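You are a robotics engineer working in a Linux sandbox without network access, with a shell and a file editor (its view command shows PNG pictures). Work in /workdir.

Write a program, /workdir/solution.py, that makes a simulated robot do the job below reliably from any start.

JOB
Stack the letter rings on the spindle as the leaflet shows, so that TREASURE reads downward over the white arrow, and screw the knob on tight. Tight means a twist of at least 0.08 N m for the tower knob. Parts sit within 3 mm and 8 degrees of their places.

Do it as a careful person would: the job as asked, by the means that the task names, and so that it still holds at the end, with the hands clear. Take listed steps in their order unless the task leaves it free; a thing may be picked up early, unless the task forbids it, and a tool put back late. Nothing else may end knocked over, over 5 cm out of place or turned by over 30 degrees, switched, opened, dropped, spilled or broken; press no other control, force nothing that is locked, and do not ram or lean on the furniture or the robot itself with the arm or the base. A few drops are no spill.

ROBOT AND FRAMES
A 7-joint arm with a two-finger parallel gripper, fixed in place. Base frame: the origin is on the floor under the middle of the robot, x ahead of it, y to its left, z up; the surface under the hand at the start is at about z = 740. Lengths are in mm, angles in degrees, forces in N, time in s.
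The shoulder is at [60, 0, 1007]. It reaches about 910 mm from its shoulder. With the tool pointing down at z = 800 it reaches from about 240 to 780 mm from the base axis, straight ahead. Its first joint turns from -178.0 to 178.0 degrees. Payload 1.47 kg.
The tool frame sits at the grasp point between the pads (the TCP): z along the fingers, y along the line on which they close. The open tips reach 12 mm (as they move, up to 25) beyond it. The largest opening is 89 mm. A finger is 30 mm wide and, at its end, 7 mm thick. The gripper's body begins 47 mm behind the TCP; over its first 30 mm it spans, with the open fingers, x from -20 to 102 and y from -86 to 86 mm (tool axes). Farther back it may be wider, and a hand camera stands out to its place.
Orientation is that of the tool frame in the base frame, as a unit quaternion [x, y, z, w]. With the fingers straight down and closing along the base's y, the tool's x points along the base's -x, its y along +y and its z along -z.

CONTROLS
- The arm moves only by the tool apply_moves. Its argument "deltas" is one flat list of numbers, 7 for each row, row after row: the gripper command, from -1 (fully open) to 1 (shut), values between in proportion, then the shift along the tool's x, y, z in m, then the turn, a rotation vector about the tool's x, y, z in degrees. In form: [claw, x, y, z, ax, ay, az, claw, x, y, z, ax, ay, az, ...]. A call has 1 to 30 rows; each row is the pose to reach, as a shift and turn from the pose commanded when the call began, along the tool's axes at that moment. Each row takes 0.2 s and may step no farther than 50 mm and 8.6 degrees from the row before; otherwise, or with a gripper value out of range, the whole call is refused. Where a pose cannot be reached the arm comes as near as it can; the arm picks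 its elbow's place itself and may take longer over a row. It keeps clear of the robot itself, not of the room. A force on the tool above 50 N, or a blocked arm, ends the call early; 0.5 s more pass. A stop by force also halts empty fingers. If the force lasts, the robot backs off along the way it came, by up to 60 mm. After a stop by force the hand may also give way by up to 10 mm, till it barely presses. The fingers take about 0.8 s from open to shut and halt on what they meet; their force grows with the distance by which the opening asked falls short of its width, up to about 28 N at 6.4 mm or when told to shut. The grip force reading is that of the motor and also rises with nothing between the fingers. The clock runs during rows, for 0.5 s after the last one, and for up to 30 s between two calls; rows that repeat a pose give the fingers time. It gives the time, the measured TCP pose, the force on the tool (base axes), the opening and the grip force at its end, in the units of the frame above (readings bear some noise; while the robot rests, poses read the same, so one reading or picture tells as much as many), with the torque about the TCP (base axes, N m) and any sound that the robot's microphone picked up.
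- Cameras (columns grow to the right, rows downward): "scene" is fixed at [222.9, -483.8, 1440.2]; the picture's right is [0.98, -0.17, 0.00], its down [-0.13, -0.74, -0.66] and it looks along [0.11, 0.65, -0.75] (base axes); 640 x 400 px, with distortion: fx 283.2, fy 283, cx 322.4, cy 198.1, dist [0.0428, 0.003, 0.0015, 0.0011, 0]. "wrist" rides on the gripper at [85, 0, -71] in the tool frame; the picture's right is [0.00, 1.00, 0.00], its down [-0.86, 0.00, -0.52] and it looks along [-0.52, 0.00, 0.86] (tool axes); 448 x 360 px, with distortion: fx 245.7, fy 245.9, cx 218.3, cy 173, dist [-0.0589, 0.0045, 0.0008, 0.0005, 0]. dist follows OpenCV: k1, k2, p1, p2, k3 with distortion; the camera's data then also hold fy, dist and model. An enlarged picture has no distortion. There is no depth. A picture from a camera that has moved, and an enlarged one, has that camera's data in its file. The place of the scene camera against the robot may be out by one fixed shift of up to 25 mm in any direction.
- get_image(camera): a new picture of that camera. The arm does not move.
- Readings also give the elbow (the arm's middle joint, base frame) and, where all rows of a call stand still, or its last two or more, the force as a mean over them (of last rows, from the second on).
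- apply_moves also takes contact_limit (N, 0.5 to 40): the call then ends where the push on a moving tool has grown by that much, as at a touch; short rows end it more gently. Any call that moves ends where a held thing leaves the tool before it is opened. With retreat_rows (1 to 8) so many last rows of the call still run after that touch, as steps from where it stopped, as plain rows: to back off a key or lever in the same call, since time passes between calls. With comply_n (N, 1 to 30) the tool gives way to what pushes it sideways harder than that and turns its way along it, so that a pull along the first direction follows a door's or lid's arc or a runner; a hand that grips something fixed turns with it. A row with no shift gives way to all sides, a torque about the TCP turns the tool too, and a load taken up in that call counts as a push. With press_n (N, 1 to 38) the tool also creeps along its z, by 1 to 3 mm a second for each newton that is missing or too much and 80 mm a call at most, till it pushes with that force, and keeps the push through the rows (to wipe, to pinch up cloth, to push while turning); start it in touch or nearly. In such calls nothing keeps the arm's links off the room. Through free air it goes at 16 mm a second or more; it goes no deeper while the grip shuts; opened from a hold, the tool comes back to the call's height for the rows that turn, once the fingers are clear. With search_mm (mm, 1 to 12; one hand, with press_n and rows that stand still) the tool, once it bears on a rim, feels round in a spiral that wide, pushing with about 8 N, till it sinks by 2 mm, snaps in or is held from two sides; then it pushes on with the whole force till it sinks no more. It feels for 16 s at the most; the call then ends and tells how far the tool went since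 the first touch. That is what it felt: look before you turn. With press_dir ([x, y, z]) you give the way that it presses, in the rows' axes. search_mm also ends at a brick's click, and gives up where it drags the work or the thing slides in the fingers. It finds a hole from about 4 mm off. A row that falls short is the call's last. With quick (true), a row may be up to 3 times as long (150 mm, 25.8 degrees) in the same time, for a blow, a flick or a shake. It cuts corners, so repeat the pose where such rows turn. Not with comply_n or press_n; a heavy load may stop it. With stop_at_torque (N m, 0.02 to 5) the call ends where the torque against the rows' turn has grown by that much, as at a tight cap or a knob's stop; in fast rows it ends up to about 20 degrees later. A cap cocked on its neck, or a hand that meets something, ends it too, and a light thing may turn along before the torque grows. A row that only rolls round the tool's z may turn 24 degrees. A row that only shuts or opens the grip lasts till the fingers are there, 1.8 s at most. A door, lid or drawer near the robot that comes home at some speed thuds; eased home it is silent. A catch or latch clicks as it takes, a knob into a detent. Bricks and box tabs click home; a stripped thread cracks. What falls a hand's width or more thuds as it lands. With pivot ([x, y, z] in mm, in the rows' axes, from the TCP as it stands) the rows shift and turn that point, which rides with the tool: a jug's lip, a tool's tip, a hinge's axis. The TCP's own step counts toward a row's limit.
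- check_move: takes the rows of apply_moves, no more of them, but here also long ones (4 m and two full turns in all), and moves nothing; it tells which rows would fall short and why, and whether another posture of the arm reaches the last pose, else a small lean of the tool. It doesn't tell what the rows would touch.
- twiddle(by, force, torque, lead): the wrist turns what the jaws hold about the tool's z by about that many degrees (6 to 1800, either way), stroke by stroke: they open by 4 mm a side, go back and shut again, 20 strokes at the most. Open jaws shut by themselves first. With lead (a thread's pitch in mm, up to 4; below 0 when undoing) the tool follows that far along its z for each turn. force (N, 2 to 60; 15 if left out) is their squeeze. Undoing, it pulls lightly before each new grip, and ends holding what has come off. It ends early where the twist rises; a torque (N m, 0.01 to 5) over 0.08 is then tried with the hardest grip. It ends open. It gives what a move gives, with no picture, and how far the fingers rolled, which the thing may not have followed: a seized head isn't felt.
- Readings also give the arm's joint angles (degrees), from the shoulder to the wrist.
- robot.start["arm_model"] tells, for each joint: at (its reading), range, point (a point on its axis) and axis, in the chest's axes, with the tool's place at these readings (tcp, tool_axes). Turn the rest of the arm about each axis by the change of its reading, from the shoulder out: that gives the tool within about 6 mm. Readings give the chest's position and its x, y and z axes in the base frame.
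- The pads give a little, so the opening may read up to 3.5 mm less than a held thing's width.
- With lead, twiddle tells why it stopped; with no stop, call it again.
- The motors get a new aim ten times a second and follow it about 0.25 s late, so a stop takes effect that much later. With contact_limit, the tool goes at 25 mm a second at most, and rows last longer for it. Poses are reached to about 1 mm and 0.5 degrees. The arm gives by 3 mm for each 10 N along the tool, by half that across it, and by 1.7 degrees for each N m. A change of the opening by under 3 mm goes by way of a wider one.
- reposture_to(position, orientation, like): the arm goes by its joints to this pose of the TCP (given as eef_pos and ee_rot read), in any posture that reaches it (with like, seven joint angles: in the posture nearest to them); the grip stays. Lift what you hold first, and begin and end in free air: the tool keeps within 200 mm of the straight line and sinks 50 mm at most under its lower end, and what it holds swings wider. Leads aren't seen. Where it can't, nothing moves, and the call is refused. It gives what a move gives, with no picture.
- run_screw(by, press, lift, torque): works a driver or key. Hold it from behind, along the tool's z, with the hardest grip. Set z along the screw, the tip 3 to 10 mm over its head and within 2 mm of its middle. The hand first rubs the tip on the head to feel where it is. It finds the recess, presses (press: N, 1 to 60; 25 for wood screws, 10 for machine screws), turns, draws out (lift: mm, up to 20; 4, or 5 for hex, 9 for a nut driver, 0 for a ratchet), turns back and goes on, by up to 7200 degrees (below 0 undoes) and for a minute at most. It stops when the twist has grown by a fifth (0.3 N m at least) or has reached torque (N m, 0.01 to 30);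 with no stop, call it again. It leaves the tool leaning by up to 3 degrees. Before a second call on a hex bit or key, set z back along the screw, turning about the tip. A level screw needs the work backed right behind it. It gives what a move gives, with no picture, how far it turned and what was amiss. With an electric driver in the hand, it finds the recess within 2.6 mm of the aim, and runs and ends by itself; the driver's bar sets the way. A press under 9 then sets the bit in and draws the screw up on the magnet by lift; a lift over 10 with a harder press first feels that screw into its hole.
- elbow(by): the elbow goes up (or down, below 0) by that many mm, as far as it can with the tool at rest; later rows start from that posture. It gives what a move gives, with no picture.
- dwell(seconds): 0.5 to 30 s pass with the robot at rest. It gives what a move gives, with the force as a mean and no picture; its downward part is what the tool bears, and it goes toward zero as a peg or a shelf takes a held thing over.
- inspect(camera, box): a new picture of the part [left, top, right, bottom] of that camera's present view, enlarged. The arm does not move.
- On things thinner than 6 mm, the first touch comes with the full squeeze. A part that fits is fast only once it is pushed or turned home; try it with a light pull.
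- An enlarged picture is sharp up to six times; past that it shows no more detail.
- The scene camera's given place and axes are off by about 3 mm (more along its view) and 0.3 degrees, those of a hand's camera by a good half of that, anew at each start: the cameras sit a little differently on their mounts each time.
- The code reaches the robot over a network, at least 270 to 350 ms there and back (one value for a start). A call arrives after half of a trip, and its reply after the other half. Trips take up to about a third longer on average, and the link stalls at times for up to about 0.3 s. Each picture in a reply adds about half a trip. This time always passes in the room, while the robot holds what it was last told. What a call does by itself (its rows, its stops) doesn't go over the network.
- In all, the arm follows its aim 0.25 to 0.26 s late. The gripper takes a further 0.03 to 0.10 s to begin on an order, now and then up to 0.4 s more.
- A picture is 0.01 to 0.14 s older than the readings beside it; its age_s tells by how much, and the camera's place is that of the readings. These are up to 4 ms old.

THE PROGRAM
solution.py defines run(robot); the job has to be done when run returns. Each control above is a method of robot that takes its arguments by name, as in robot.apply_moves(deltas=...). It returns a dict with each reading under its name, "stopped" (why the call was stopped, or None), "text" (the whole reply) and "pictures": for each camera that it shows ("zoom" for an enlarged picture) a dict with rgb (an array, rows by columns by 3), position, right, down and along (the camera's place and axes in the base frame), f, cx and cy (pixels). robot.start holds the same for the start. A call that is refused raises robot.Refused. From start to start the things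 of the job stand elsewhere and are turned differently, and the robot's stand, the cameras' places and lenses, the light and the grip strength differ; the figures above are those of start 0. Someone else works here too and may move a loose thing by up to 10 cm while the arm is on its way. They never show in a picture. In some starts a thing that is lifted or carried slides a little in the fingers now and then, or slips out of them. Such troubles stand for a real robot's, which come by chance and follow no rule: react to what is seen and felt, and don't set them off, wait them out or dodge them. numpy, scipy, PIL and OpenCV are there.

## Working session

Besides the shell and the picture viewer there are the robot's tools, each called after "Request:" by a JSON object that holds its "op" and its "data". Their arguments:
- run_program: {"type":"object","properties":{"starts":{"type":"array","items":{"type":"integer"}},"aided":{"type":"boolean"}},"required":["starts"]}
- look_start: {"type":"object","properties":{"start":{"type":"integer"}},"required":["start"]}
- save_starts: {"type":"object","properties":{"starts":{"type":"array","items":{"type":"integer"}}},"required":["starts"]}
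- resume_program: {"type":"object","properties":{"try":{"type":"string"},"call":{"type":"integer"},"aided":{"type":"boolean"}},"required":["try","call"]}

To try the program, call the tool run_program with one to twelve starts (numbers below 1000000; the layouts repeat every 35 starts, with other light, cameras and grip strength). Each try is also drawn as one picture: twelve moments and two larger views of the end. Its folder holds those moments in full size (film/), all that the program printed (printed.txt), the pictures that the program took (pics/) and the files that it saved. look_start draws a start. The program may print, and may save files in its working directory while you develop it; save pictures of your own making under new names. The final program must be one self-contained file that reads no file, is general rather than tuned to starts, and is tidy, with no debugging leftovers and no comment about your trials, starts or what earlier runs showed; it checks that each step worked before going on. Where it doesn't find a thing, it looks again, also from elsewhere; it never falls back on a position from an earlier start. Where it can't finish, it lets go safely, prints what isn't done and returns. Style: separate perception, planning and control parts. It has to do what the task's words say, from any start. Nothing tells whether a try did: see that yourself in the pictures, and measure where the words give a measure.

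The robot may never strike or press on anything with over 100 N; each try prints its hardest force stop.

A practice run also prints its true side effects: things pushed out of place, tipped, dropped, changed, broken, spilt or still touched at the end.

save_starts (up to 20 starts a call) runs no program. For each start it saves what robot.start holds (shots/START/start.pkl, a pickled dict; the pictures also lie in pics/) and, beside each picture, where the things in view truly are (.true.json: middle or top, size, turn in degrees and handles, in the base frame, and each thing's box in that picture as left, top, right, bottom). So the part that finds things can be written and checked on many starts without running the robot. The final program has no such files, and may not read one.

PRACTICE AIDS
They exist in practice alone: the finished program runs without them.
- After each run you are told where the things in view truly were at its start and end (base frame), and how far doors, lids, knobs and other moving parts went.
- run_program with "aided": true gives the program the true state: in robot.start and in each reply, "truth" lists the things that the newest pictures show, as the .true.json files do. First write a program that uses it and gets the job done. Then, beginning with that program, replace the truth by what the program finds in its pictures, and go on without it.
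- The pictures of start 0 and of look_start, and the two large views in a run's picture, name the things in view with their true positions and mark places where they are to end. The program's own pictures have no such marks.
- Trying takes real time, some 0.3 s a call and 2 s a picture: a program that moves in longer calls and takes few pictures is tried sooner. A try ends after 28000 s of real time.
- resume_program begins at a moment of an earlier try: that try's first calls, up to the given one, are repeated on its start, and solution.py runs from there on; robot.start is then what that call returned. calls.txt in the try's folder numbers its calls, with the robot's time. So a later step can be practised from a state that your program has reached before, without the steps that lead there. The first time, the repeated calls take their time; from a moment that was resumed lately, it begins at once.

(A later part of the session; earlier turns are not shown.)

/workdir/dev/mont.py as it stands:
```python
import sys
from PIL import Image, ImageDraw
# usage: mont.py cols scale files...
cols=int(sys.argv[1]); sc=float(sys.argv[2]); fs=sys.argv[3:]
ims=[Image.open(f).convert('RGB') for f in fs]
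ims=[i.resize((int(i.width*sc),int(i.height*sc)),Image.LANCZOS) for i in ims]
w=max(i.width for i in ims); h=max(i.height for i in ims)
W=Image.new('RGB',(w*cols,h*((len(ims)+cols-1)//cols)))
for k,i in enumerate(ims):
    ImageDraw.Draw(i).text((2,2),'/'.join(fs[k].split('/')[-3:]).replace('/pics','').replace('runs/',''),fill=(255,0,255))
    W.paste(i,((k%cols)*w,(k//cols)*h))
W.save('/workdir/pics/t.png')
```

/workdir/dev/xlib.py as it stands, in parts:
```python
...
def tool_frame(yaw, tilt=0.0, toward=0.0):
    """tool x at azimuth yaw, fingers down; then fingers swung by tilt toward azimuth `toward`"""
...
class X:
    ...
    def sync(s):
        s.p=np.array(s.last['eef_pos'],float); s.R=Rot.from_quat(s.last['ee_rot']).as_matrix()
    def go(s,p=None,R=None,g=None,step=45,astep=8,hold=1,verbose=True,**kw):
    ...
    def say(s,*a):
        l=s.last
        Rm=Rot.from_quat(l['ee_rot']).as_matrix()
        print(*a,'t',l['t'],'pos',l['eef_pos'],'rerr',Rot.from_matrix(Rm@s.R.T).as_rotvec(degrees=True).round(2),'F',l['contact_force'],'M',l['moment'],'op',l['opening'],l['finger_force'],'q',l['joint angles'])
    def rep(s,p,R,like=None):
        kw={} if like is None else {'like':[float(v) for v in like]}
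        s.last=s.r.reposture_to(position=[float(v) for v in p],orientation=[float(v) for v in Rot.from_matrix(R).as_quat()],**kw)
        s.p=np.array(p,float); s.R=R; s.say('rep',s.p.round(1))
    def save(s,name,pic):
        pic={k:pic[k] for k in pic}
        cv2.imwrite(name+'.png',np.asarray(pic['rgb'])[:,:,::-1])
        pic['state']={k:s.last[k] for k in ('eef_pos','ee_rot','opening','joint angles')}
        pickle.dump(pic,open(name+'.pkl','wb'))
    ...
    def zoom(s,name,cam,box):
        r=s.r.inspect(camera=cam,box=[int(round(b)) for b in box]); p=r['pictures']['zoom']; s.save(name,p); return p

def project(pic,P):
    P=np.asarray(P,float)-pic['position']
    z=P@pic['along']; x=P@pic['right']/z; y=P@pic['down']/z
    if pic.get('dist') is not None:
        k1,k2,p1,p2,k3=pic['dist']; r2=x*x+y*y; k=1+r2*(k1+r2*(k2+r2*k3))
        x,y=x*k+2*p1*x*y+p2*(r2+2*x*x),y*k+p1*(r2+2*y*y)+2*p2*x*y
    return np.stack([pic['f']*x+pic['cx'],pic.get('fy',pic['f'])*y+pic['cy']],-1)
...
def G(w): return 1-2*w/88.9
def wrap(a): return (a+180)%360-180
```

View /workdir/pics/t.png

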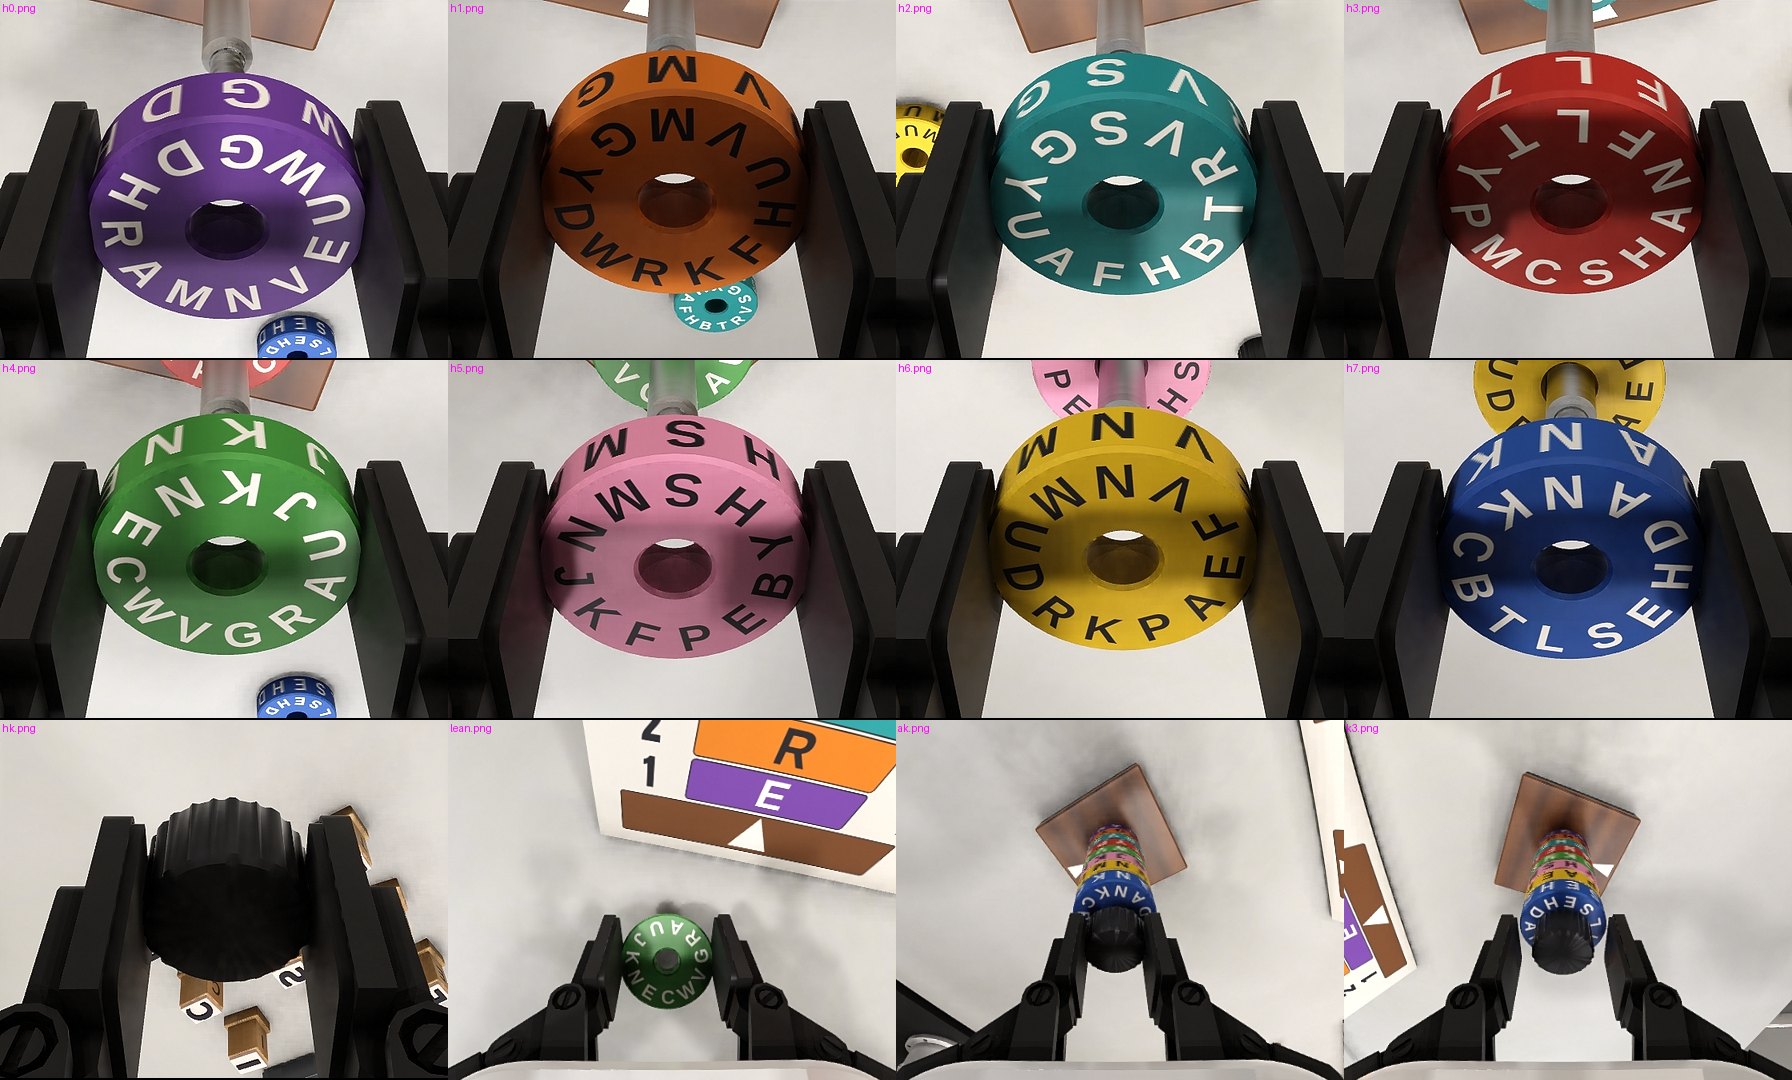

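```bash
cd /workdir/runs/007_start0; head -12 printed.txt | cut -c1-200; grep -o "op 4[0-9.]* 2[0-9.]*" printed.txt | tr '\n' ' '; tail -12 calls.txt; cd /workdir;  cat dev/xlib.py > solution.py; cat >> solution.py <<'E'
def run(robot):
    x=X(robot); x.g=1
    print(robot.start['text'])
    def truth(name):
        r=robot.get_image(camera='wrist'); x.save(name,r['pictures']['wrist'])
        T=[t for t in r['truth'] if np.hypot(t['centre'][0]-595,t['centre'][1]-200)<60]
        print('TRUTH',[(t['centre'],t['yaw']) for t in T[-3:]], 'wall',round(time.time()-t0))
    t0=time.time()
    def roll(by,step,g,lead=0,pre=0,**kw):
        n=int(np.ceil(abs(by)/step))
        rows=[[g,0,0,0,0,0,0]]*pre+[[g,0,0,lead*by*(i+1)/n/360/1000,0,0,by*(i+1)/n] for i in range(n)]
        x.last=robot.apply_moves(deltas=[float(v) for r in rows for v in r],**kw); x.sync()
        x.say('roll',by,x.last['stopped'],x.last.get('sound'),x.last.get("joints allow a turn about the tool's z of"))
    q7=lambda: x.last['joint angles'][6]
    total=0
    for k in range(5):
        a=q7(); roll(165-a,24,1,1.25,pre=1 if k else 0,stop_at_torque=0.1); total+=q7()-a; print('total',total)
        truth(f'k{k}')
        roll(-165-q7(),24,G(40),pre=1)
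    a=q7(); roll(165-a,24,1,1.25,pre=1,stop_at_torque=0.1); total+=q7()-a; print('total',total)
    truth(f'k5')
    roll(-165-q7(),24,G(40),pre=1)
E
```

```text
rep [ 450.  200. 1000.] t 3.8 pos [449.9, 200.0, 1000.1] rerr [-0.2  -0.16  0.13] F [-1.4, -0.5, 1.1] M [0.01, 0.0, -0.02] op 88.9 0.0 q [25.8, -7.2, 1.4, 119.4, 0.0, 67.7, 3.0]
--- ring 0 90 -75
cmd [626.  64. 930.] t 6.6 pos [626.7, 63.8, 929.9] rerr [0.   0.16 0.08] F [0.2, 0.2, 0.1] M [0.0, 0.0, 0.0] op 68.0 0.0 q [10.6, 21.1, -5.0, 95.7, 2.1, 63.5, -85.0]
cmd [626.  64. 765.] t 8.4 pos [627.1, 64.7, 765.7] rerr [0.   0.16 0.  ] F [-0.5, 0.3, -0.7] M [0.01, 0.02, 0.01] op 68.0 0.1 q [10.9, 34.9, -4.9, 103.6, 4.3, 41.8, -86.2]
cmd [626.  64. 765.] t 10.5 pos [626.9, 64.8, 765.6] rerr [0.   0.16 0.  ] F [0.9, 0.4, 0.5] M [-0.01, -0.01, 0.03] op 46.6 27.8 q [10.9, 34.9, -4.9, 103.7, 4.3, 41.7, -86.2]
cmd [626.  64. 930.] t 12.3 pos [626.6, 65.1, 929.4] rerr [0.   0.16 0.  ] F [1.1, 0.6, 0.0] M [-0.02, 0.0, -0.01] op 46.6 28.0 q [10.6, 21.1, -4.8, 95.8, 1.9, 63.3, -84.7]
cmd [610.5 132.  930. ] t 15.5 pos [610.5, 131.8, 929.8] rerr [0.11 0.01 0.07] F [0.2, -0.2, 0.4] M [-0.03, 0.01, -0.03] op 46.6 27.1 q [24.2, 20.5, -12.6, 97.1, 5.0, 62.9, 2.6]
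cmd [595. 200. 930.] t 18.7 pos [595.4, 199.8, 929.9] rerr [0.07 0.09 0.11] F [0.7, -0.2, 0.6] M [-0.01, 0.04, -0.03] op 46.6 26.9 q [40.8, 22.9, -24.2, 95.2, 10.3, 64.1, 88.6]
cmd [594.6 200.2 912. ] t 20.5 pos [594.2, 200.1, 912.5] rerr [0.07 0.09 0.11] F [-0.4, -0.3, 0.5] M [0.02, 0.0, -0.01] op 46.6 26.9 q [40.7, 23.7, -23.9, 97.1, 10.8, 61.6, 88.3]
cmd [594.6 200.2 838. ] t 24.5 pos [595.0, 199.2, 838.5] rerr [ 0.    0.   -0.05] F [3.4, -3.1, 2.1] M [-0.03, -0.02, -0.01] op 46.6 27.2 q [39.6, 29.1, -22.0, 101.9, 13.4, 51.5, 86.7]
TRUTH [([595.0, 200.0, 825.0], -90.0, 0), ([595.0, 200.0, 811.0], -90.0, 0)]
cmd [594.6 200.2 838. ] t 27.6 pos [595.1, 199.2, 838.3] rerr [ 0.    0.   -0.05] F [-0.5, 0.5, -0.2] M [0.03, -0.01, 0.0] op 62.2 0.0 q [39.5, 29.2, -22.0, 101.8, 13.5, 51.5, 86.6]
op 46.6 27.8 op 46.6 28.0 op 46.6 27.1 op 46.6 26.9 op 46.6 26.9 op 46.6 27.2 op 46.2 27.8 op 46.2 27.9 op 46.2 27.7 op 46.2 27.8 op 46.2 27.4 op 46.2 27.9 op 46.2 27.5 op 46.2 27.7 op 46.2 27.7 op 46.2 27.8 op 46.6 27.8 op 46.6 27.5 op 46.6 27.7 op 46.6 27.8 op 46.6 27.5 op 46.6 28.1 op 46.6 27.3 op 46.6 27.6 op 46.6 27.8 op 46.4 27.5 op 46.4 27.5 op 46.4 27.1 op 46.4 27.9 op 46.4 27.6 op 46.4 27.3 op 46.4 27.6 op 46.4 27.4 op 46.4 27.2 op 46.4 27.4 op 46.4 27.6 op 46.3 27.7 op 46.3 27.7 op 46.3 27.7 op 46.3 27.4 op 46.3 28.1 op 46.4 27.5 op 46.4 27.4 op 46.4 27.3 op 46.4 27.6 op 46.4 27.6 117 220.2 s apply_moves
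118 221.4 s apply_moves
119 223.2 s apply_moves
120 223.5 s get_image
121 288.0 s twiddle
122 288.4 s get_image
123 351.2 s twiddle
124 351.5 s get_image
125 376.0 s twiddle
126 376.3 s get_image
127 388.1 s twiddle
128 388.4 s get_image
```

Request:
{"op": "resume_program", "data": {"try": "007_start0", "call": 120, "aided": true}}

```text
start 0: the program ran to its end; ended at 269 s after 18 calls; force stops 0; side effects: none; picture: runs/008_start0/film.png
truly, at the start (base frame, mm): letter ring middle [626.0, 64.0, 746.0], turned 75.0 degrees; letter ring middle [591.0, 364.0, 746.0], turned -49.0 degrees; letter ring middle [364.0, 112.0, 746.0], turned 136.0 degrees; letter ring middle [436.0, 221.0, 746.0], turned -20.0 degrees; letter ring middle [710.0, 332.0, 746.0], turned 87.0 degrees; letter ring middle [445.0, 4.0, 746.0], turned 26.0 degrees; letter ring middle [466.0, 98.0, 746.0], turned -133.0 degrees; letter ring middle [477.0, 471.0, 746.0], turned -86.0 degrees; tower knob middle [603.0, -115.0, 749.0], turned 5.0 degrees; code tower base middle [595.0, 200.0, 811.0], turned -90.0 degrees
truly, at the end (base frame, mm): letter ring middle [595.0, 200.0, 772.0], turned -88.0 degrees; letter ring middle [595.0, 200.0, 785.0], turned -92.0 degrees; letter ring middle [595.0, 200.0, 798.0], turned -91.0 degrees; letter ring middle [595.0, 200.0, 811.0], turned -90.0 degrees; letter ring middle [595.0, 200.0, 824.0], turned -90.0 degrees; letter ring middle [595.0, 200.0, 837.0], turned -90.0 degrees; letter ring middle [595.0, 201.0, 850.0], turned -90.0 degrees; letter ring middle [595.0, 200.0, 863.0], turned -90.0 degrees; tower knob middle [595.0, 200.0, 883.0], turned 42.0 degrees; code tower base middle [595.0, 200.0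, 811.0], turned -90.0 degrees; leaflet middle [878.0, 186.0, 873.0], turned -89.0 degrees
[40.0, -340.0] t 231.7 pos [595.5, 200.6, 908.7] rerr [0. 0. 0.] F [-2.0, -1.7, -0.1] M [0.01, 0.03, 0.03] op 29.5 27.3 q [67.6, 36.9, -60.2, 95.8, 34.4, 67.7, 146.8]
total 491.1
TRUTH [([595.0, 200.0, 863.0], -90.0), ([595.0, 200.0, 887.0], -157.0), ([595.0, 200.0, 811.0], -90.0)] wall 58
roll -311.8 None None [350.0, -30.0] t 236.0 pos [595.5, 201.0, 908.4] rerr [0. 0. 0.] F [-0.1, 0.3, 0.7] M [0.01, 0.04, -0.01] op 39.8 0.0 q [26.7, 22.3, -7.1, 97.8, 3.2, 59.8, -145.7]
roll 310.7 None None [40.0, -340.0] t 240.0 pos [595.7, 200.4, 907.2] rerr [0. 0. 0.] F [-2.4, -2.4, 0.5] M [-0.01, 0.02, 0.03] op 29.5 27.7 q [67.9, 37.5, -60.7, 95.8, 34.9, 67.8, 145.4]
total 782.2
TRUTH [([595.0, 200.0, 863.0], -90.0), ([595.0, 200.0, 886.0], -107.0), ([595.0, 200.0, 811.0], -90.0)] wall 92
roll -310.4 None None [350.0, -30.0] t 244.4 pos [596.0, 200.2, 907.0] rerr [0. 0. 0.] F [-0.5, 0.5, 0.8] M [0.0, 0.01, 0.0] op 39.7 0.1 q [28.0, 22.5, -8.8, 97.8, 3.9, 59.7, -145.9]
roll 310.9 None None [40.0, -340.0] t 248.4 pos [595.4, 200.3, 906.0] rerr [0. 0. 0.] F [-0.5, -0.6, 0.5] M [0.04, 0.15, -0.01] op 30.1 28.3 q [67.9, 37.2, -60.4, 96.2, 35.0, 67.3, 145.7]
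total 1073.8000000000002
TRUTH [([595.0, 200.0, 863.0], -90.0), ([595.0, 200.0, 885.0], -57.0), ([595.0, 200.0, 811.0], -90.0)] wall 129
roll -310.7 None None [350.0, -30.0] t 252.8 pos [595.8, 200.6, 906.8] rerr [0. 0. 0.] F [0.8, 0.4, 0.2] M [0.03, 0.04, -0.01] op 39.8 0.1 q [26.7, 22.4, -7.2, 97.9, 3.2, 59.5, -145.4]
roll 310.4 None None [40.0, -340.0] t 256.8 pos [595.6, 200.7, 905.3] rerr [0. 0. 0.] F [-0.8, 0.0, 0.6] M [-0.04, 0.02, 0.0] op 29.4 27.8 q [67.6, 37.0, -59.9, 96.2, 34.4, 67.0, 145.8]
total 1365.0000000000002
TRUTH [([595.0, 200.0, 863.0], -90.0), ([595.0, 200.0, 884.0], -9.0), ([595.0, 200.0, 811.0], -90.0)] wall 162
roll -310.8 None None [350.0, -30.0] t 261.1 pos [595.7, 201.3, 905.1] rerr [0. 0. 0.] F [-1.0, 0.3, -0.2] M [-0.01, -0.02, 0.0] op 39.4 0.0 q [26.9, 22.6, -7.4, 97.9, 3.4, 59.5, -145.7]
roll 310.7 None None [40.0, -340.0] t 264.9 pos [595.7, 200.4, 904.2] rerr [0. 0. 0.] F [0.1, -0.3, 0.6] M [0.0, 0.03, 0.01] op 29.8 28.1 q [67.6, 37.1, -59.8, 96.2, 34.6, 67.0, 145.4]
total 1656.1000000000004
TRUTH [([595.0, 200.0, 863.0], -90.0), ([595.0, 200.0, 883.0], 42.0), ([595.0, 200.0, 811.0], -90.0)] wall 193
roll -310.4 None None [350.0, -30.0] t 269.2 pos [595.8, 201.4, 904.5] rerr [0. 0. 0.] F [0.0, 0.7, -0.6] M [-0.02, -0.03, -0.03] op 39.6 0.1 q [28.1, 22.7, -8.8, 98.0, 3.9, 59.3, -145.5]
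```

```bash
cd /workdir; tail -3 runs/008_start0/calls.txt; grep -E "^(roll|total|TRUTH)" runs/008_start0/printed.txt | head -6;  cat dev/xlib.py > solution.py; cat >> solution.py <<'E'
def run(robot):
    x=X(robot); x.g=1
    def truth(name):
        r=robot.get_image(camera='wrist'); x.save(name,r['pictures']['wrist'])
        T=[t for t in r['truth'] if np.hypot(t['centre'][0]-595,t['centre'][1]-200)<60]
        print('TRUTH',[(t['centre'],t['yaw']) for t in T[-3:]], 'wall',round(time.time()-t0))
    t0=time.time()
    def roll(by,step,g,lead=0,pre=0,**kw):
        n=int(np.ceil(abs(by)/step))
        rows=[[g,0,0,0,0,0,0]]*pre+[[g,0,0,lead*by*(i+1)/n/360/1000,0,0,by*(i+1)/n] for i in range(n)]
        x.last=robot.apply_moves(deltas=[float(v) for r in rows for v in r],**kw); x.sync()
        x.say('roll',by,x.last['stopped'],x.last.get('sound'),x.last.get("joints allow a turn about the tool's z of"))
        return x.last['stopped']
    q7=lambda: x.last['joint angles'][6]
    roll(280,24,1,1.25,pre=1,stop_at_torque=0.1); truth('a')
    roll(-280,24,G(40),pre=1)
    for k in range(3):
        s=roll(100,4,1,1.25,pre=1,stop_at_torque=0.06); truth('b')
        if s: break
    for k in range(3): 
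        r=robot.dwell(seconds=0.5); print(r['moment'],r['contact_force'])
    for k in range(6):
        roll(1.5,0.5,1); truth('c')
        print([robot.dwell(seconds=0.5)['moment'][2] for _ in range(2)])
E
```

```text
136 264.9 s apply_moves
137 265.2 s get_image
138 269.2 s apply_moves
roll 212.4 None None [30.0, -350.0] t 223.2 pos [594.6, 200.2, 908.9] rerr [0. 0. 0.] F [-2.0, -2.3, -0.8] M [0.11, 0.17, -0.01] op 29.7 27.9 q [69.0, 38.3, -62.4, 95.7, 36.0, 68.6, 150.7]
total 198.1
TRUTH [([595.0, 200.0, 863.0], -90.0), ([595.0, 200.0, 888.0], 153.0), ([595.0, 200.0, 811.0], -90.0)] wall 23
roll -315.7 None None [350.0, -30.0] t 227.7 pos [596.0, 200.9, 909.7] rerr [0. 0. 0.] F [-1.1, -0.1, -0.1] M [0.02, 0.02, 0.01] op 39.9 0.1 q [29.0, 22.4, -9.9, 97.6, 4.5, 60.0, -146.2]
roll 311.2 None None [40.0, -340.0] t 231.7 pos [595.5, 200.6, 908.7] rerr [0. 0. 0.] F [-2.0, -1.7, -0.1] M [0.01, 0.03, 0.03] op 29.5 27.3 q [67.6, 36.9, -60.2, 95.8, 34.4, 67.7, 146.8]
total 491.1
```

Request:
{"op": "resume_program", "data": {"try": "008_start0", "call": 138, "aided": true}}

```text
start 0: the program ran to its end; ended at 315 s after 32 calls; force stops 0; side effects: wj tower knob is still touched; picture: runs/009_start0/film.png
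truly, at the start (base frame, mm): letter ring middle [626.0, 64.0, 746.0], turned 75.0 degrees; letter ring middle [591.0, 364.0, 746.0], turned -49.0 degrees; letter ring middle [364.0, 112.0, 746.0], turned 136.0 degrees; letter ring middle [436.0, 221.0, 746.0], turned -20.0 degrees; letter ring middle [710.0, 332.0, 746.0], turned 87.0 degrees; letter ring middle [445.0, 4.0, 746.0], turned 26.0 degrees; letter ring middle [466.0, 98.0, 746.0], turned -133.0 degrees; letter ring middle [477.0, 471.0, 746.0], turned -86.0 degrees; tower knob middle [603.0, -115.0, 749.0], turned 5.0 degrees; code tower base middle [595.0, 200.0, 811.0], turned -90.0 degrees
truly, at the end (base frame, mm): letter ring middle [595.0, 200.0, 772.0], turned -88.0 degrees; letter ring middle [596.0, 200.0, 785.0], turned -93.0 degrees; letter ring middle [596.0, 200.0, 798.0], turned -92.0 degrees; letter ring middle [595.0, 201.0, 811.0], turned -91.0 degrees; letter ring middle [596.0, 201.0, 824.0], turned -91.0 degrees; letter ring middle [596.0, 201.0, 837.0], turned -91.0 degrees; letter ring middle [595.0, 201.0, 850.0], turned -91.0 degrees; letter ring middle [595.0, 201.0, 863.0], turned -91.0 degrees; tower knob middle [595.0, 201.0, 881.0], turned 13.0 degrees; code tower base middle [595.0, 201.0, 811.0], turned -91.0 degrees; leaflet middle [878.0, 186.0, 873.0], turned -89.0 degrees
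pos [596.0, 200.6, 902.7] rerr [0. 0. 0.] F [0.9, 0.3, 0.5] M [-0.01, 0.01, -0.04] op 39.9 0.0 q [27.8, 22.8, -8.5, 98.1, 3.9, 59.2, -145.6]
roll 100 stopped in row 26: the torque grew by the amount asked; the commanded pose is now the measured one None [250.0, -130.0] t 283.3 pos [595.0, 200.2, 902.4] rerr [0. 0. 0.] F [0.4, -0.2, 0.1] M [-0.08, -0.05, -0.08] op 29.3 27.8 q [40.1, 24.1, -22.9, 98.1, 10.3, 59.8, -51.4]
TRUTH [([595.0, 201.0, 863.0], -91.0), ([595.0, 201.0, 881.0], 24.0), ([595.0, 201.0, 811.0], -91.0)] wall 62
[-0.12, -0.19, 0.05] [-0.9, -0.7, 0.2]
[-0.09, -0.19, 0.08] [-1.4, 1.1, -0.2]
[-0.1, -0.11, 0.06] [-1.3, 0.6, -0.2]
roll 1.5 None None [250.0, -130.0] t 289.2 pos [595.0, 200.2, 902.4] rerr [0. 0. 0.] F [-0.5, 0.0, 0.4] M [-0.01, 0.04, 0.11] op 29.3 27.6 q [40.4, 24.1, -23.1, 98.1, 10.2, 59.7, -50.0]
TRUTH [([595.0, 201.0, 863.0], -91.0), ([595.0, 201.0, 881.0], 22.0), ([595.0, 201.0, 811.0], -91.0)] wall 101
[0.09, 0.08]
roll 1.5 None None [250.0, -130.0] t 293.8 pos [595.0, 200.2, 902.4] rerr [0. 0. 0.] F [-0.7, 0.2, 0.1] M [-0.01, -0.03, 0.12] op 29.3 28.1 q [40.5, 24.1, -23.3, 98.1, 10.3, 59.7, -48.7]
TRUTH [([595.0, 201.0, 863.0], -91.0), ([595.0, 201.0, 881.0], 20.0), ([595.0, 201.0, 811.0], -91.0)] wall 130
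[0.1, 0.1]
roll 1.5 None None [250.0, -140.0] t 298.4 pos [595.0, 200.2, 902.4] rerr [0. 0. 0.] F [1.0, 0.0, -0.1] M [0.01, 0.01, 0.1] op 29.3 27.6 q [40.6, 24.2, -23.4, 98.1, 10.5, 59.8, -47.4]
TRUTH [([595.0, 201.0, 863.0], -91.0), ([595.0, 201.0, 881.0], 18.0), ([595.0, 201.0, 811.0], -91.0)] wall 156
[0.1, 0.09]
roll 1.5 None None [250.0, -140.0] t 302.9 pos [595.0, 200.2, 902.4] rerr [0. 0. 0.] F [0.2, -0.6, -0.4] M [-0.02, 0.0, 0.13] op 29.3 27.7 q [40.7, 24.3, -23.6, 98.0, 10.6, 59.9, -46.1]
TRUTH [([595.0, 201.0, 863.0], -91.0), ([595.0, 201.0, 881.0], 17.0), ([595.0, 201.0, 811.0], -91.0)] wall 182
[0.1, 0.09]
roll 1.5 None None [240.0, -140.0] t 307.5 pos [595.0, 200.2, 902.4] rerr [0. 0. 0.] F [1.1, 0.1, 1.5] M [0.02, 0.01, 0.1] op 29.3 28.0 q [40.9, 24.3, -23.8, 98.0, 10.8, 59.9, -44.4]
TRUTH [([595.0, 201.0, 863.0], -91.0), ([595.0, 201.0, 881.0], 15.0), ([595.0, 201.0, 811.0], -91.0)] wall 215
[0.08, 0.14]
roll 1.5 None None [240.0, -140.0] t 312.0 pos [595.0, 200.2, 902.4] rerr [0. 0. 0.] F [0.0, -0.5, 0.2] M [0.01, -0.01, 0.14] op 29.3 27.8 q [41.0, 24.4, -24.0, 97.9, 10.9, 60.0, -43.0]
TRUTH [([595.0, 201.0, 863.0], -91.0), ([595.0, 201.0, 881.0], 13.0), ([595.0, 201.0, 811.0], -91.0)] wall 250
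[0.09, 0.1]
```

```bash
cd /workdir; cut -c1-330 runs/009_start0/printed.txt | sed 's/rerr.*F/F/; s/q \[.*//'
```

```text
roll 280 None None [70.0, -310.0] t 272.4 pos [595.5, 201.0, 903.3] F [-0.2, -0.2, 1.9] M [-0.02, 0.02, 0.0] op 30.0 28.1 
TRUTH [([595.0, 201.0, 863.0], -91.0), ([595.0, 201.0, 882.0], 123.0), ([595.0, 201.0, 811.0], -91.0)] wall 19
roll -280 None None [350.0, -30.0] t 276.7 pos [596.0, 200.6, 902.7] F [0.9, 0.3, 0.5] M [-0.01, 0.01, -0.04] op 39.9 0.0 
roll 100 stopped in row 26: the torque grew by the amount asked; the commanded pose is now the measured one None [250.0, -130.0] t 283.3 pos [595.0, 200.2, 902.4] F [0.4, -0.2, 0.1] M [-0.08, -0.05, -0.08] op 29.3 27.8 
TRUTH [([595.0, 201.0, 863.0], -91.0), ([595.0, 201.0, 881.0], 24.0), ([595.0, 201.0, 811.0], -91.0)] wall 62
[-0.12, -0.19, 0.05] [-0.9, -0.7, 0.2]
[-0.09, -0.19, 0.08] [-1.4, 1.1, -0.2]
[-0.1, -0.11, 0.06] [-1.3, 0.6, -0.2]
roll 1.5 None None [250.0, -130.0] t 289.2 pos [595.0, 200.2, 902.4] F [-0.5, 0.0, 0.4] M [-0.01, 0.04, 0.11] op 29.3 27.6 
TRUTH [([595.0, 201.0, 863.0], -91.0), ([595.0, 201.0, 881.0], 22.0), ([595.0, 201.0, 811.0], -91.0)] wall 101
[0.09, 0.08]
roll 1.5 None None [250.0, -130.0] t 293.8 pos [595.0, 200.2, 902.4] F [-0.7, 0.2, 0.1] M [-0.01, -0.03, 0.12] op 29.3 28.1 
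TRUTH [([595.0, 201.0, 863.0], -91.0), ([595.0, 201.0, 881.0], 20.0), ([595.0, 201.0, 811.0], -91.0)] wall 130
[0.1, 0.1]
roll 1.5 None None [250.0, -140.0] t 298.4 pos [595.0, 200.2, 902.4] F [1.0, 0.0, -0.1] M [0.01, 0.01, 0.1] op 29.3 27.6 
TRUTH [([595.0, 201.0, 863.0], -91.0), ([595.0, 201.0, 881.0], 18.0), ([595.0, 201.0, 811.0], -91.0)] wall 156
[0.1, 0.09]
roll 1.5 None None [250.0, -140.0] t 302.9 pos [595.0, 200.2, 902.4] F [0.2, -0.6, -0.4] M [-0.02, 0.0, 0.13] op 29.3 27.7 
TRUTH [([595.0, 201.0, 863.0], -91.0), ([595.0, 201.0, 881.0], 17.0), ([595.0, 201.0, 811.0], -91.0)] wall 182
[0.1, 0.09]
roll 1.5 None None [240.0, -140.0] t 307.5 pos [595.0, 200.2, 902.4] F [1.1, 0.1, 1.5] M [0.02, 0.01, 0.1] op 29.3 28.0 
TRUTH [([595.0, 201.0, 863.0], -91.0), ([595.0, 201.0, 881.0], 15.0), ([595.0, 201.0, 811.0], -91.0)] wall 215
[0.08, 0.14]
roll 1.5 None None [240.0, -140.0] t 312.0 pos [595.0, 200.2, 902.4] F [0.0, -0.5, 0.2] M [0.01, -0.01, 0.14] op 29.3 27.8 
TRUTH [([595.0, 201.0, 863.0], -91.0), ([595.0, 201.0, 881.0], 13.0), ([595.0, 201.0, 811.0], -91.0)] wall 250
[0.09, 0.1]
```

```bash
cd /workdir; cat dev/xlib.py > solution.py; cat >> solution.py <<'E'
def run(robot):
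    x=X(robot)
    x.rep([450,200,1000],tool_frame(24),[27,0,0,100,0,80,0])
    S=np.array([595,200.])
    rings=[(626,64,75,90,40),(591,364,-49,86,37),(364,112,136,-59,40),(436,221,-20,55,35)]
    def turn(p,y0,y1,th,**kw):
        n=int(abs(y1-y0)//45)+1; p0=x.p.copy()
        for i in range(n): x.go(p0+(np.array(p)-p0)*(i+1)/n,tool_frame(y0+(y1-y0)*(i+1)/n,th,y0+(y1-y0)*(i+1)/n),verbose=i==n-1,**kw)
    def truth(c,name):
        r=robot.get_image(camera='wrist'); x.save(name,r['pictures']['wrist'])
        T=[t for t in r['truth'] if np.hypot(t['centre'][0]-c[0],t['centre'][1]-c[1])<60]
        print('TRUTH',[(t['centre'],t['yaw'],t['tilt']) for t in T]); return T
    cur=24
    s=robot.start['pictures']['scene']
    for i,(a,b,yaw,y0,th) in enumerate(rings):
        d=wrap(-90-yaw); y1=y0+d
        print('--- ring',i,y0,y1)
        c=np.array([-11,0,19.5])
        o0=tool_frame(y0,th,y0)@c; o1=tool_frame(y1,th,y1)@c
        turn(np.array([a,b,910])-o0,cur,y0,th,g=G(66))
        x.zoom(f'p{i}','wrist',[218-80,152-64,218+80,152+64])
        x.go(np.array([a,b,770])-o0)
        x.go(np.array([a,b,746.5])-o0,step=5,contact_limit=5)
        x.go(g=1,hold=2)
        x.go(np.array([a,b,910])-o0)
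        turn(np.array([*S,910])-o1,y0,y1,th); cur=y1
        x.zoom(f'h{i}','wrist',[218-80,242-64,218+80,242+64])
        truth(S,f'o{i}')
        e=np.array(x.last['eef_pos'])-x.p
        x.go(np.array([*(S-e[:2]),893])-o1)
        x.go(np.array([*(x.p+o1)[:2],771.5+13*i-2])-o1,step=5,contact_limit=6)
        truth(S,f'a{i}')
        u=project(s,[*S,840]); x.zoom(f's{i}','scene',[u[0]-64,u[1]-40,u[0]+64,u[1]+40])
        x.go(g=G(62),hold=2)
        x.go([*x.p[:2],930],step=20)
        truth(S,f'b{i}')
    # undersides
    for nm,a,b,y0,z in (('pink',445,4,41,765),('knob',603,-115,30,769)):
        x.go([a,b,950],tool_frame(y0),g=G(66)); x.go([a,b,z]); x.go(g=1,hold=2); x.go([a,b,950])
        P=np.array([430,-100,1050.]); x.go(P,tool_frame(-30))
        x.go(P,tool_frame(-30,95,-100))
        u=project(s,P+x.R[:,2]*20); x.zoom('u'+nm,'scene',[u[0]-48,u[1]-30,u[0]+48,u[1]+30])
        x.go(P,tool_frame(-30)); x.go([a,b,950],tool_frame(y0)); x.go([a,b,z]); x.go(g=G(66)); x.go([a,b,950])
E
```

```text
(no output)
```

Request:
{"op": "run_program", "data": {"starts": [0], "aided": true}}

```text
start 0: the program ran to its end; ended at 179 s after 101 calls; force stops 1, the hardest at 50 N; side effects: none; picture: runs/010_start0/film.png
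truly, at the start (base frame, mm): letter ring middle [626.0, 64.0, 746.0], turned 75.0 degrees; letter ring middle [591.0, 364.0, 746.0], turned -49.0 degrees; letter ring middle [364.0, 112.0, 746.0], turned 136.0 degrees; letter ring middle [436.0, 221.0, 746.0], turned -20.0 degrees; letter ring middle [710.0, 332.0, 746.0], turned 87.0 degrees; letter ring middle [445.0, 4.0, 746.0], turned 26.0 degrees; letter ring middle [466.0, 98.0, 746.0], turned -133.0 degrees; letter ring middle [477.0, 471.0, 746.0], turned -86.0 degrees; tower knob middle [603.0, -115.0, 749.0], turned 5.0 degrees; code tower base middle [595.0, 200.0, 811.0], turned -90.0 degrees
truly, at the end (base frame, mm): letter ring middle [595.0, 200.0, 772.0], turned -90.0 degrees; letter ring middle [595.0, 200.0, 785.0], turned -84.0 degrees; letter ring middle [595.0, 200.0, 798.0], turned -90.0 degrees; letter ring middle [595.0, 200.0, 811.0], turned -90.0 degrees; letter ring middle [710.0, 332.0, 746.0], turned 87.0 degrees; letter ring middle [457.0, -5.0, 746.0], turned 28.0 degrees; letter ring middle [466.0, 98.0, 746.0], turned -133.0 degrees; letter ring middle [477.0, 471.0, 746.0], turned -86.0 degrees; tower knob middle [603.0, -114.0, 749.0], turned 13.0 degrees; type block middle [592.0, -249.0, 756.0], turned -88.0 degrees; type block middle [536.0, -249.0, 756.0], turned -90.0 degrees; type block middle [480.0, -249.0, 756.0], turned -86.0 degrees; type block middle [592.0, -302.0, 756.0], turned -98.0 degrees; type block middle [536.0, -302.0, 756.0], turned -89.0 degrees; type block middle [480.0, -302.0, 756.0], turned -86.0 degrees; thumb nut middle [660.0, -330.0, 746.0], turned -90.0 degrees
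 F [-1.2, 0.2, 0.2] M [-0.04, -0.1, 0.0] op 0.0 22.5 q [40.3, 8.1, -38.3, 145.9, 10.4, 28.7, -47.8]
cmd [444.8   4.2 777.6] t 151.2 pos [445.4, 4.6, 776.8] rerr [ 0.07  0.15 -0.  ] F [-0.3, 0.2, 0.0] M [-0.01, -0.02, 0.0] op 65.5 0.1 q [40.1, 8.4, -38.1, 145.7, 10.9, 28.8, -48.2]
cmd [445.   4. 950.] t 153.0 pos [444.8, 3.6, 949.1] rerr [ 0.07  0.15 -0.  ] F [0.6, 0.1, 0.2] M [-0.01, 0.04, -0.02] op 65.5 0.1 q [38.5, -17.9, -35.3, 134.8, -11.6, 61.2, -30.6]
cmd [ 603. -115.  950.] t 155.1 pos [603.2, -115.3, 949.2] rerr [0.02 0.36 0.13] F [-0.1, 0.7, -0.1] M [-0.02, 0.02, -0.01] op 65.5 0.0 q [26.3, 23.3, -45.4, 97.1, 17.7, 67.4, -53.9]
cmd [ 603. -115.  769.] t 157.1 pos [603.1, -114.9, 768.3] rerr [-0.06  0.22  0.13] F [0.7, -0.8, -0.6] M [0.01, 0.01, -0.01] op 65.5 0.0 q [20.4, 38.6, -36.0, 106.4, 30.9, 45.4, -62.2]
cmd [ 603. -115.  769.] t 158.9 pos [603.1, -114.7, 768.4] rerr [-0.06  0.22  0.13] F [-0.4, -0.9, 0.3] M [-0.04, 0.0, 0.01] op 29.6 27.5 q [20.4, 38.5, -36.0, 106.4, 30.9, 45.3, -62.2]
cmd [ 603. -115.  950.] t 160.9 pos [604.0, -115.9, 949.9] rerr [-0.06  0.22  0.13] F [0.6, -1.3, 0.2] M [0.01, 0.01, -0.01] op 29.6 27.6 q [26.0, 23.1, -45.1, 97.0, 17.5, 67.3, -53.7]
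cmd [ 430. -100. 1050.] t 163.6 pos [431.0, -99.7, 1050.2] rerr [-0.05  0.25 -0.02] F [0.3, -0.8, -2.2] M [0.03, 0.04, -0.01] op 29.6 27.6 q [33.1, -24.9, -39.4, 121.2, -15.8, 79.2, 29.5]
cmd [ 430. -100. 1050.] t 167.0 pos [431.3, -99.1, 1050.3] rerr [-0.46  0.14  0.29] F [0.6, -0.9, -0.7] M [0.0, -0.01, -0.04] op 29.3 28.1 q [34.5, 11.4, -11.9, 126.1, -67.3, 113.9, 69.9]
cmd [ 430. -100. 1050.] t 170.9 pos [431.5, -99.5, 1050.3] rerr [-0.22  0.06  0.09] F [-0.2, 0.8, 0.5] M [0.02, -0.03, 0.0] op 29.3 27.5 q [31.6, -24.4, -38.1, 121.4, -15.3, 78.8, 29.0]
cmd [ 603. -115.  950.] t 173.6 pos [604.3, -114.6, 949.0] rerr [-0.14  0.08 -0.2 ] F [0.0, 0.4, 0.0] M [0.0, 0.0, 0.02] op 29.3 27.7 q [26.2, 23.0, -45.1, 97.4, 17.4, 66.9, -53.3]
cmd [ 603. -115.  769.] t 175.6 pos [602.7, -114.8, 768.9] rerr [-0.14  0.08 -0.2 ] F [-0.2, -0.6, -0.8] M [0.04, 0.03, 0.0] op 29.3 28.0 q [21.2, 38.7, -36.8, 106.7, 31.6, 45.3, -62.3]
cmd [ 603. -115.  769.] t 177.2 pos [602.8, -114.7, 769.2] rerr [-0.14  0.08 -0.2 ] F [0.5, -0.1, 0.0] M [0.02, -0.01, -0.03] op 66.7 0.0 q [21.2, 38.7, -36.8, 106.6, 31.6, 45.4, -62.3]
cmd [ 603. -115.  950.] t 179.2 pos [603.0, -114.9, 950.2] rerr [-0.14  0.08 -0.2 ] F [0.5, 0.2, -0.3] M [0.01, 0.0, -0.01] op 66.7 0.0 q [27.1, 23.1, -46.2, 97.6, 17.7, 67.0, -53.6]
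```

```bash
cd /workdir/runs/010_start0; cut -c1-250 printed.txt | sed 's/rerr.*F/F/' | head -56; python3 ../../dev/mont.py 4 1 p0.png h0.png o0.png a0.png b0.png a1.png a3.png b3.png;  cp /workdir/pics/t.png /workdir/pics/t1.png; python3 ../../dev/mont.py 3 1 s0.png s1.png s2.png s3.png upink.png uknob.png
```

```text
rep [ 450.  200. 1000.] t 3.8 pos [449.9, 200.0, 1000.1] F [-1.4, -0.5, 1.1] M [0.01, 0.0, -0.02] op 88.9 0.0 q [25.8, -7.2, 1.4, 119.4, 0.0, 67.7, 3.0]
--- ring 0 90 -75
cmd [626.   59.9 932. ] t 8.2 pos [626.6, 60.3, 931.8] F [0.3, 0.4, 0.3] M [0.01, -0.01, 0.0] op 66.0 0.1 q [18.3, 28.4, -33.3, 95.0, 54.9, 80.2, -122.9]
cmd [626.   59.9 792. ] t 10.6 pos [625.8, 60.2, 791.4] F [-0.6, -0.5, 0.0] M [0.03, 0.01, 0.05] op 66.0 0.1 q [15.7, 41.3, -28.6, 98.2, 63.7, 70.9, -135.2]
cmd [626.   59.9 768.5] t 12.6 pos [626.5, 60.5, 768.6] F [-0.8, 0.6, 0.6] M [-0.01, -0.04, -0.02] op 66.0 0.1 q [14.8, 43.9, -27.3, 97.6, 65.1, 69.5, -136.9]
cmd [626.   59.9 768.5] t 14.4 pos [626.3, 60.4, 768.6] F [0.5, -0.7, 0.2] M [0.01, -0.01, 0.01] op 46.3 27.6 q [14.8, 43.8, -27.3, 97.6, 65.1, 69.5, -136.9]
cmd [626.   59.9 932. ] t 16.3 pos [626.8, 58.6, 931.7] F [0.7, -0.2, 0.7] M [-0.01, 0.04, -0.03] op 46.3 27.6 q [17.3, 28.2, -32.4, 94.9, 54.5, 80.0, -122.8]
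cmd [593.9 204.  932. ] t 25.3 pos [593.8, 203.7, 931.6] F [-0.7, 0.6, 0.3] M [0.02, -0.02, -0.02] op 46.3 27.7 q [85.2, 70.0, -85.3, 86.0, 29.8, 78.5, 81.0]
TRUTH [([595.0, 200.0, 910.0], -90.0, 0), ([595.0, 200.0, 811.0], -90.0, 0)]
cmd [594.1 204.2 915. ] t 27.6 pos [593.9, 203.6, 914.5] F [0.0, -0.1, -1.1] M [-0.02, 0.0, 0.02] op 46.3 28.1 q [85.4, 70.6, -84.0, 87.4, 30.8, 76.6, 81.6]
STOP stopped in row 26: the force on the tool changed by as much as was asked; the commanded pose now lies on the row's line, as far along as the tool got
cmd [594.2 203.9 794.7] t 33.7 pos [594.2, 203.9, 794.7] F [0.8, -0.2, 0.7] M [-0.01, 0.04, 0.0] op 46.3 27.4 q [84.4, 79.5, -75.9, 90.1, 38.0, 67.8, 85.4]
TRUTH [([595.0, 200.0, 773.0], -90.0, 0), ([595.0, 200.0, 811.0], -90.0, 0)]
cmd [594.2 203.9 794.7] t 36.3 pos [594.2, 203.9, 794.7] F [0.1, 0.0, -0.5] M [0.02, -0.03, -0.02] op 61.7 0.1 q [84.4, 79.5, -75.9, 90.1, 38.0, 67.8, 85.4]
cmd [594.2 203.9 930. ] t 38.8 pos [594.5, 203.9, 930.5] F [1.3, 0.0, 0.3] M [0.03, -0.01, 0.0] op 61.7 0.0 q [85.1, 69.9, -85.2, 86.1, 30.2, 78.2, 80.9]
TRUTH [([595.0, 200.0, 772.0], -90.0, 0), ([595.0, 200.0, 811.0], -90.0, 0)]
--- ring 1 86 45
cmd [590.8 361.1 932.2] t 48.4 pos [591.4, 360.7, 931.7] F [-0.9, 0.1, -0.7] M [0.05, 0.01, 0.01] op 65.4 0.1 q [42.8, 25.5, -20.3, 98.5, 55.3, 51.5, -94.2]
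cmd [590.8 361.1 792.2] t 50.7 pos [592.0, 361.2, 791.2] F [0.1, -0.4, -0.3] M [0.01, -0.03, -0.01] op 65.4 0.1 q [39.6, 39.3, -14.9, 99.2, 69.1, 42.7, -110.1]
cmd [590.8 361.1 768.7] t 52.8 pos [591.6, 360.6, 768.7] F [0.1, 0.0, -0.1] M [0.01, 0.0, 0.02] op 65.4 0.0 q [38.6, 41.8, -13.6, 98.5, 71.0, 41.5, -112.5]
cmd [590.8 361.1 768.7] t 54.6 pos [591.6, 360.6, 768.8] F [0.4, -0.8, -1.3] M [0.05, 0.0, 0.04] op 46.6 27.3 q [38.6, 41.8, -13.6, 98.6, 71.0, 41.5, -112.5]
cmd [590.8 361.1 932.2] t 56.5 pos [590.4, 361.4, 932.2] F [-0.1, 0.1, -0.6] M [0.01, 0.01, 0.0] op 46.6 27.6 q [42.8, 25.3, -20.1, 98.7, 55.1, 51.3, -94.0]
cmd [592.9 197.9 932.2] t 58.7 pos [592.8, 197.8, 932.2] F [0.6, -0.6, -0.7] M [-0.02, -0.01, -0.03] op 46.6 27.4 q [47.9, 7.0, -29.0, 126.7, 56.2, 21.8, -73.6]
TRUTH [([595.0, 200.0, 772.0], -90.0, 0), ([595.0, 200.0, 910.0], -90.0, 0), ([595.0, 200.0, 811.0], -90.0, 0)]
cmd [593.  198.  915.2] t 60.9 pos [593.6, 198.4, 915.2] F [0.9, -0.5, -0.7] M [-0.01, -0.02, -0.01] op 46.6 27.6 q [46.9, 9.3, -27.6, 126.5, 61.3, 20.9, -77.8]
STOP stopped in row 6: the force on the tool changed by as much as was asked; the commanded pose now lies on the row's line, as far along as the tool got
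cmd [593.3 198.  898.8] t 62.8 pos [593.3, 198.0, 898.8] F [-1.0, -1.6, -0.9] M [-0.02, 0.03, -0.04] op 46.6 28.6 q [45.6, 11.4, -26.0, 126.3, 66.3, 20.4, -82.3]
TRUTH [([595.0, 200.0, 772.0], -90.0, 0), ([595.0, 200.0, 877.0], -90.0, 0), ([595.0, 200.0, 811.0], -90.0, 0)]
cmd [593.3 198.  898.8] t 65.4 pos [594.0, 197.9, 898.9] F [-0.3, 0.0, 0.4] M [0.02, 0.03, -0.01] op 61.8 0.2 q [45.5, 11.5, -26.0, 126.2, 66.6, 20.3, -82.6]
cmd [593.3 198.  930. ] t 66.9 pos [593.6, 198.3, 930.4] F [0.5, 0.6, 0.3] M [-0.02, 0.03, 0.03] op 61.8 0.1 q [46.9, 7.3, -27.9, 126.6, 56.3, 21.4, -73.3]
TRUTH [([595.0, 200.0, 772.0], -90.0, 0), ([595.0, 200.0, 785.0], -84.0, 0), ([595.0, 200.0, 811.0], -90.0, 0)]
--- ring 2 -59 75
cmd [361.9 115.5 932. ] t 73.8 pos [361.8, 115.2, 932.3] F [-1.1, 0.6, 0.2] M [-0.02, -0.01, -0.02] op 65.7 0.0 q [-11.2, -36.2, 53.4, 151.3, -14.1, 56.1, 102.6]
cmd [361.9 115.5 792. ] t 76.1 pos [361.4, 114.9, 791.6] F [0.6, 0.1, 0.4] M [0.06, 0.01, 0.0] op 65.7 0.0 q [-50.4, -23.1, 95.2, 155.4, -28.6, 35.3, 127.7]
cmd [361.9 115.5 768.5] t 78.2 pos [362.1, 114.7, 768.3] F [-0.2, -0.3, -0.3] M [0.03, -0.03, 0.02] op 65.7 0.0 q [-60.2, -26.8, 105.8, 155.2, -26.5, 30.3, 128.4]
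cmd [361.9 115.5 768.5] t 80.0 pos [362.0, 114.7, 768.3] F [-0.5, -0.1, 0.2] M [0.01, 0.02, 0.01] op 46.3 27.5 q [-60.2, -26.8, 105.7, 155.2, -26.5, 30.3, 128.4]
cmd [361.9 115.5 932. ] t 81.8 pos [361.9, 114.7, 930.9] F [-0.3, -0.3, -0.2] M [-0.02, 0.0, 0.02] op 46.3 27.4 q [-9.8, -34.4, 52.0, 151.1, -16.2, 56.6, 104.4]
cmd [593.9 196.  932. ] t 88.5 pos [593.5, 196.4, 932.3] F [0.0, 0.1, -0.2] M [0.03, -0.03, -0.01] op 46.3 27.4 q [118.9, -47.3, -99.1, 119.4, -18.6, 32.8, -53.9]
TRUTH [([595.0, 200.0, 772.0], -90.0, 0), ([595.0, 200.0, 785.0], -84.0, 0), ([594.0, 200.0, 911.0], -90.0, 0), ([595.0, 200.0, 811.0], -90.0, 0)]
cmd [594.4 195.7 915. ] t 90.8 pos [593.5, 195.6, 915.5] F [-1.1, 0.8, -0.4] M [-0.01, 0.02, -0.01] op 46.3 27.2 q [119.9, -48.2, -101.3, 120.2, -19.5, 30.8, -54.3]
STOP stopped in row 17: the force on the tool changed by as much as was asked; the commanded pose now lies on the row's line, as far along as the tool got
cmd [593.8 196.3 841.5] t 95.0 pos [593.8, 196.3, 841.5] F [0.0, 1.6, -0.9] M [0.0, 0.02, 0.02] op 46.3 27.6 q [126.2, -52.9, -111.6, 121.6, -24.0, 22.7, -55.9]
TRUTH [([595.0, 200.0, 772.0], -90.0, 0), ([595.0, 200.0, 785.0], -84.0, 0), ([595.0, 200.0, 820.0], -90.0, 0), ([595.0, 200.0, 811.0], -90.0, 0)]
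cmd [593.8 196.3 841.5] t 97.7 pos [593.8, 195.4, 841.5] F [0.6, 0.7, 0.2] M [0.01, 0.04, 0.01] op 61.6 0.1 q [126.0, -53.0, -111.5, 121.7, -24.0, 22.7, -56.0]
cmd [593.8 196.3 930. ] t 99.7 pos [594.6, 196.4, 931.0] F [-0.5, -0.2, 0.7] M [0.0, -0.01, -0.03] op 61.6 0.1 q [119.1, -47.9, -99.3, 119.2, -19.6, 32.8, -53.3]
TRUTH [([595.0, 200.0, 772.0], -90.0, 0), ([595.0, 200.0, 785.0], -84.0, 0), ([595.0, 200.0, 798.0], -90.0, 0), ([595.0, 200.0, 811.0], -90.0, 0)]
--- ring 3 55 -15
cmd [434.8 219.2 932.3] t 102.0 pos [435.6, 218.9, 931.7] F [0.0, -0.5, 1.0] M [0.03, 0.01, -0.02] op 66.0 0.1 q [76.6, -30.0, -55.6, 155.6, -19.5, 13.4, -18.8]
cmd [434.8 219.2 792.3] t 104.3 pos [434.8, 219.0, 793.2] F [-0.6, -0.7, -0.6] M [0.03, 0.0, 0.02] op 66.0 0.1 q [137.3, -24.1, -118.1, 158.7, -6.3, -17.4, -36.4]
cmd [434.8 219.2 768.8] t 106.4 pos [435.7, 220.0, 769.2] F [0.6, 0.4, 0.5] M [0.0, -0.02, 0.02] op 66.0 0.1 q [146.8, -28.3, -127.1, 157.5, -3.2, -21.9, -40.7]
cmd [434.8 219.2 768.8] t 108.2 pos [435.5, 220.0, 769.1] F [0.1, -0.6, -0.4] M [0.0, 0.01, 0.03] op 46.2 28.1 q [146.8, -28.3, -127.1, 157.6, -3.2, -21.9, -40.7]
cmd [434.8 219.2 932.3] t 110.0 pos [434.7, 219.5, 933.5] F [-0.6, -0.2, 0.5] M [-0.02, -0.02, 0.02] op 46.2 27.7 q [76.4, -30.4, -55.3, 155.7, -20.5, 13.6, -17.3]
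cmd [592.9 200.6 932.3] t 114.1 pos [593.8, 200.9, 932.6] F [0.0, 0.2, 0.5] M [-0.01, 0.01, 0.01] op 46.2 27.7 q [44.7, 8.4, -20.5, 123.1, -42.8, 28.2, 75.0]
TRUTH [([595.0, 200.0, 772.0], -90.0, 0), ([595.0, 200.0, 785.0], -84.0, 0), ([595.0, 200.0, 798.0], -90.0, 0), ([595.0, 200.0, 909.0], -90.0, 0), ([595.0, 200.0, 811.0], -90.0, 0)]
cmd [592.  200.2 915.3] t 116.3 pos [593.3, 199.7, 915.5] F [0.4, 1.0, 0.6] M [0.02, -0.02, -0.01] op 46.2 28.1 q [44.5, 10.0, -20.9, 123.9, -44.7, 26.0, 77.3]
STOP stopped in row 18: the force on the tool changed by as much as was asked; the commanded pose now lies on the row's line, as far along as the tool got
```

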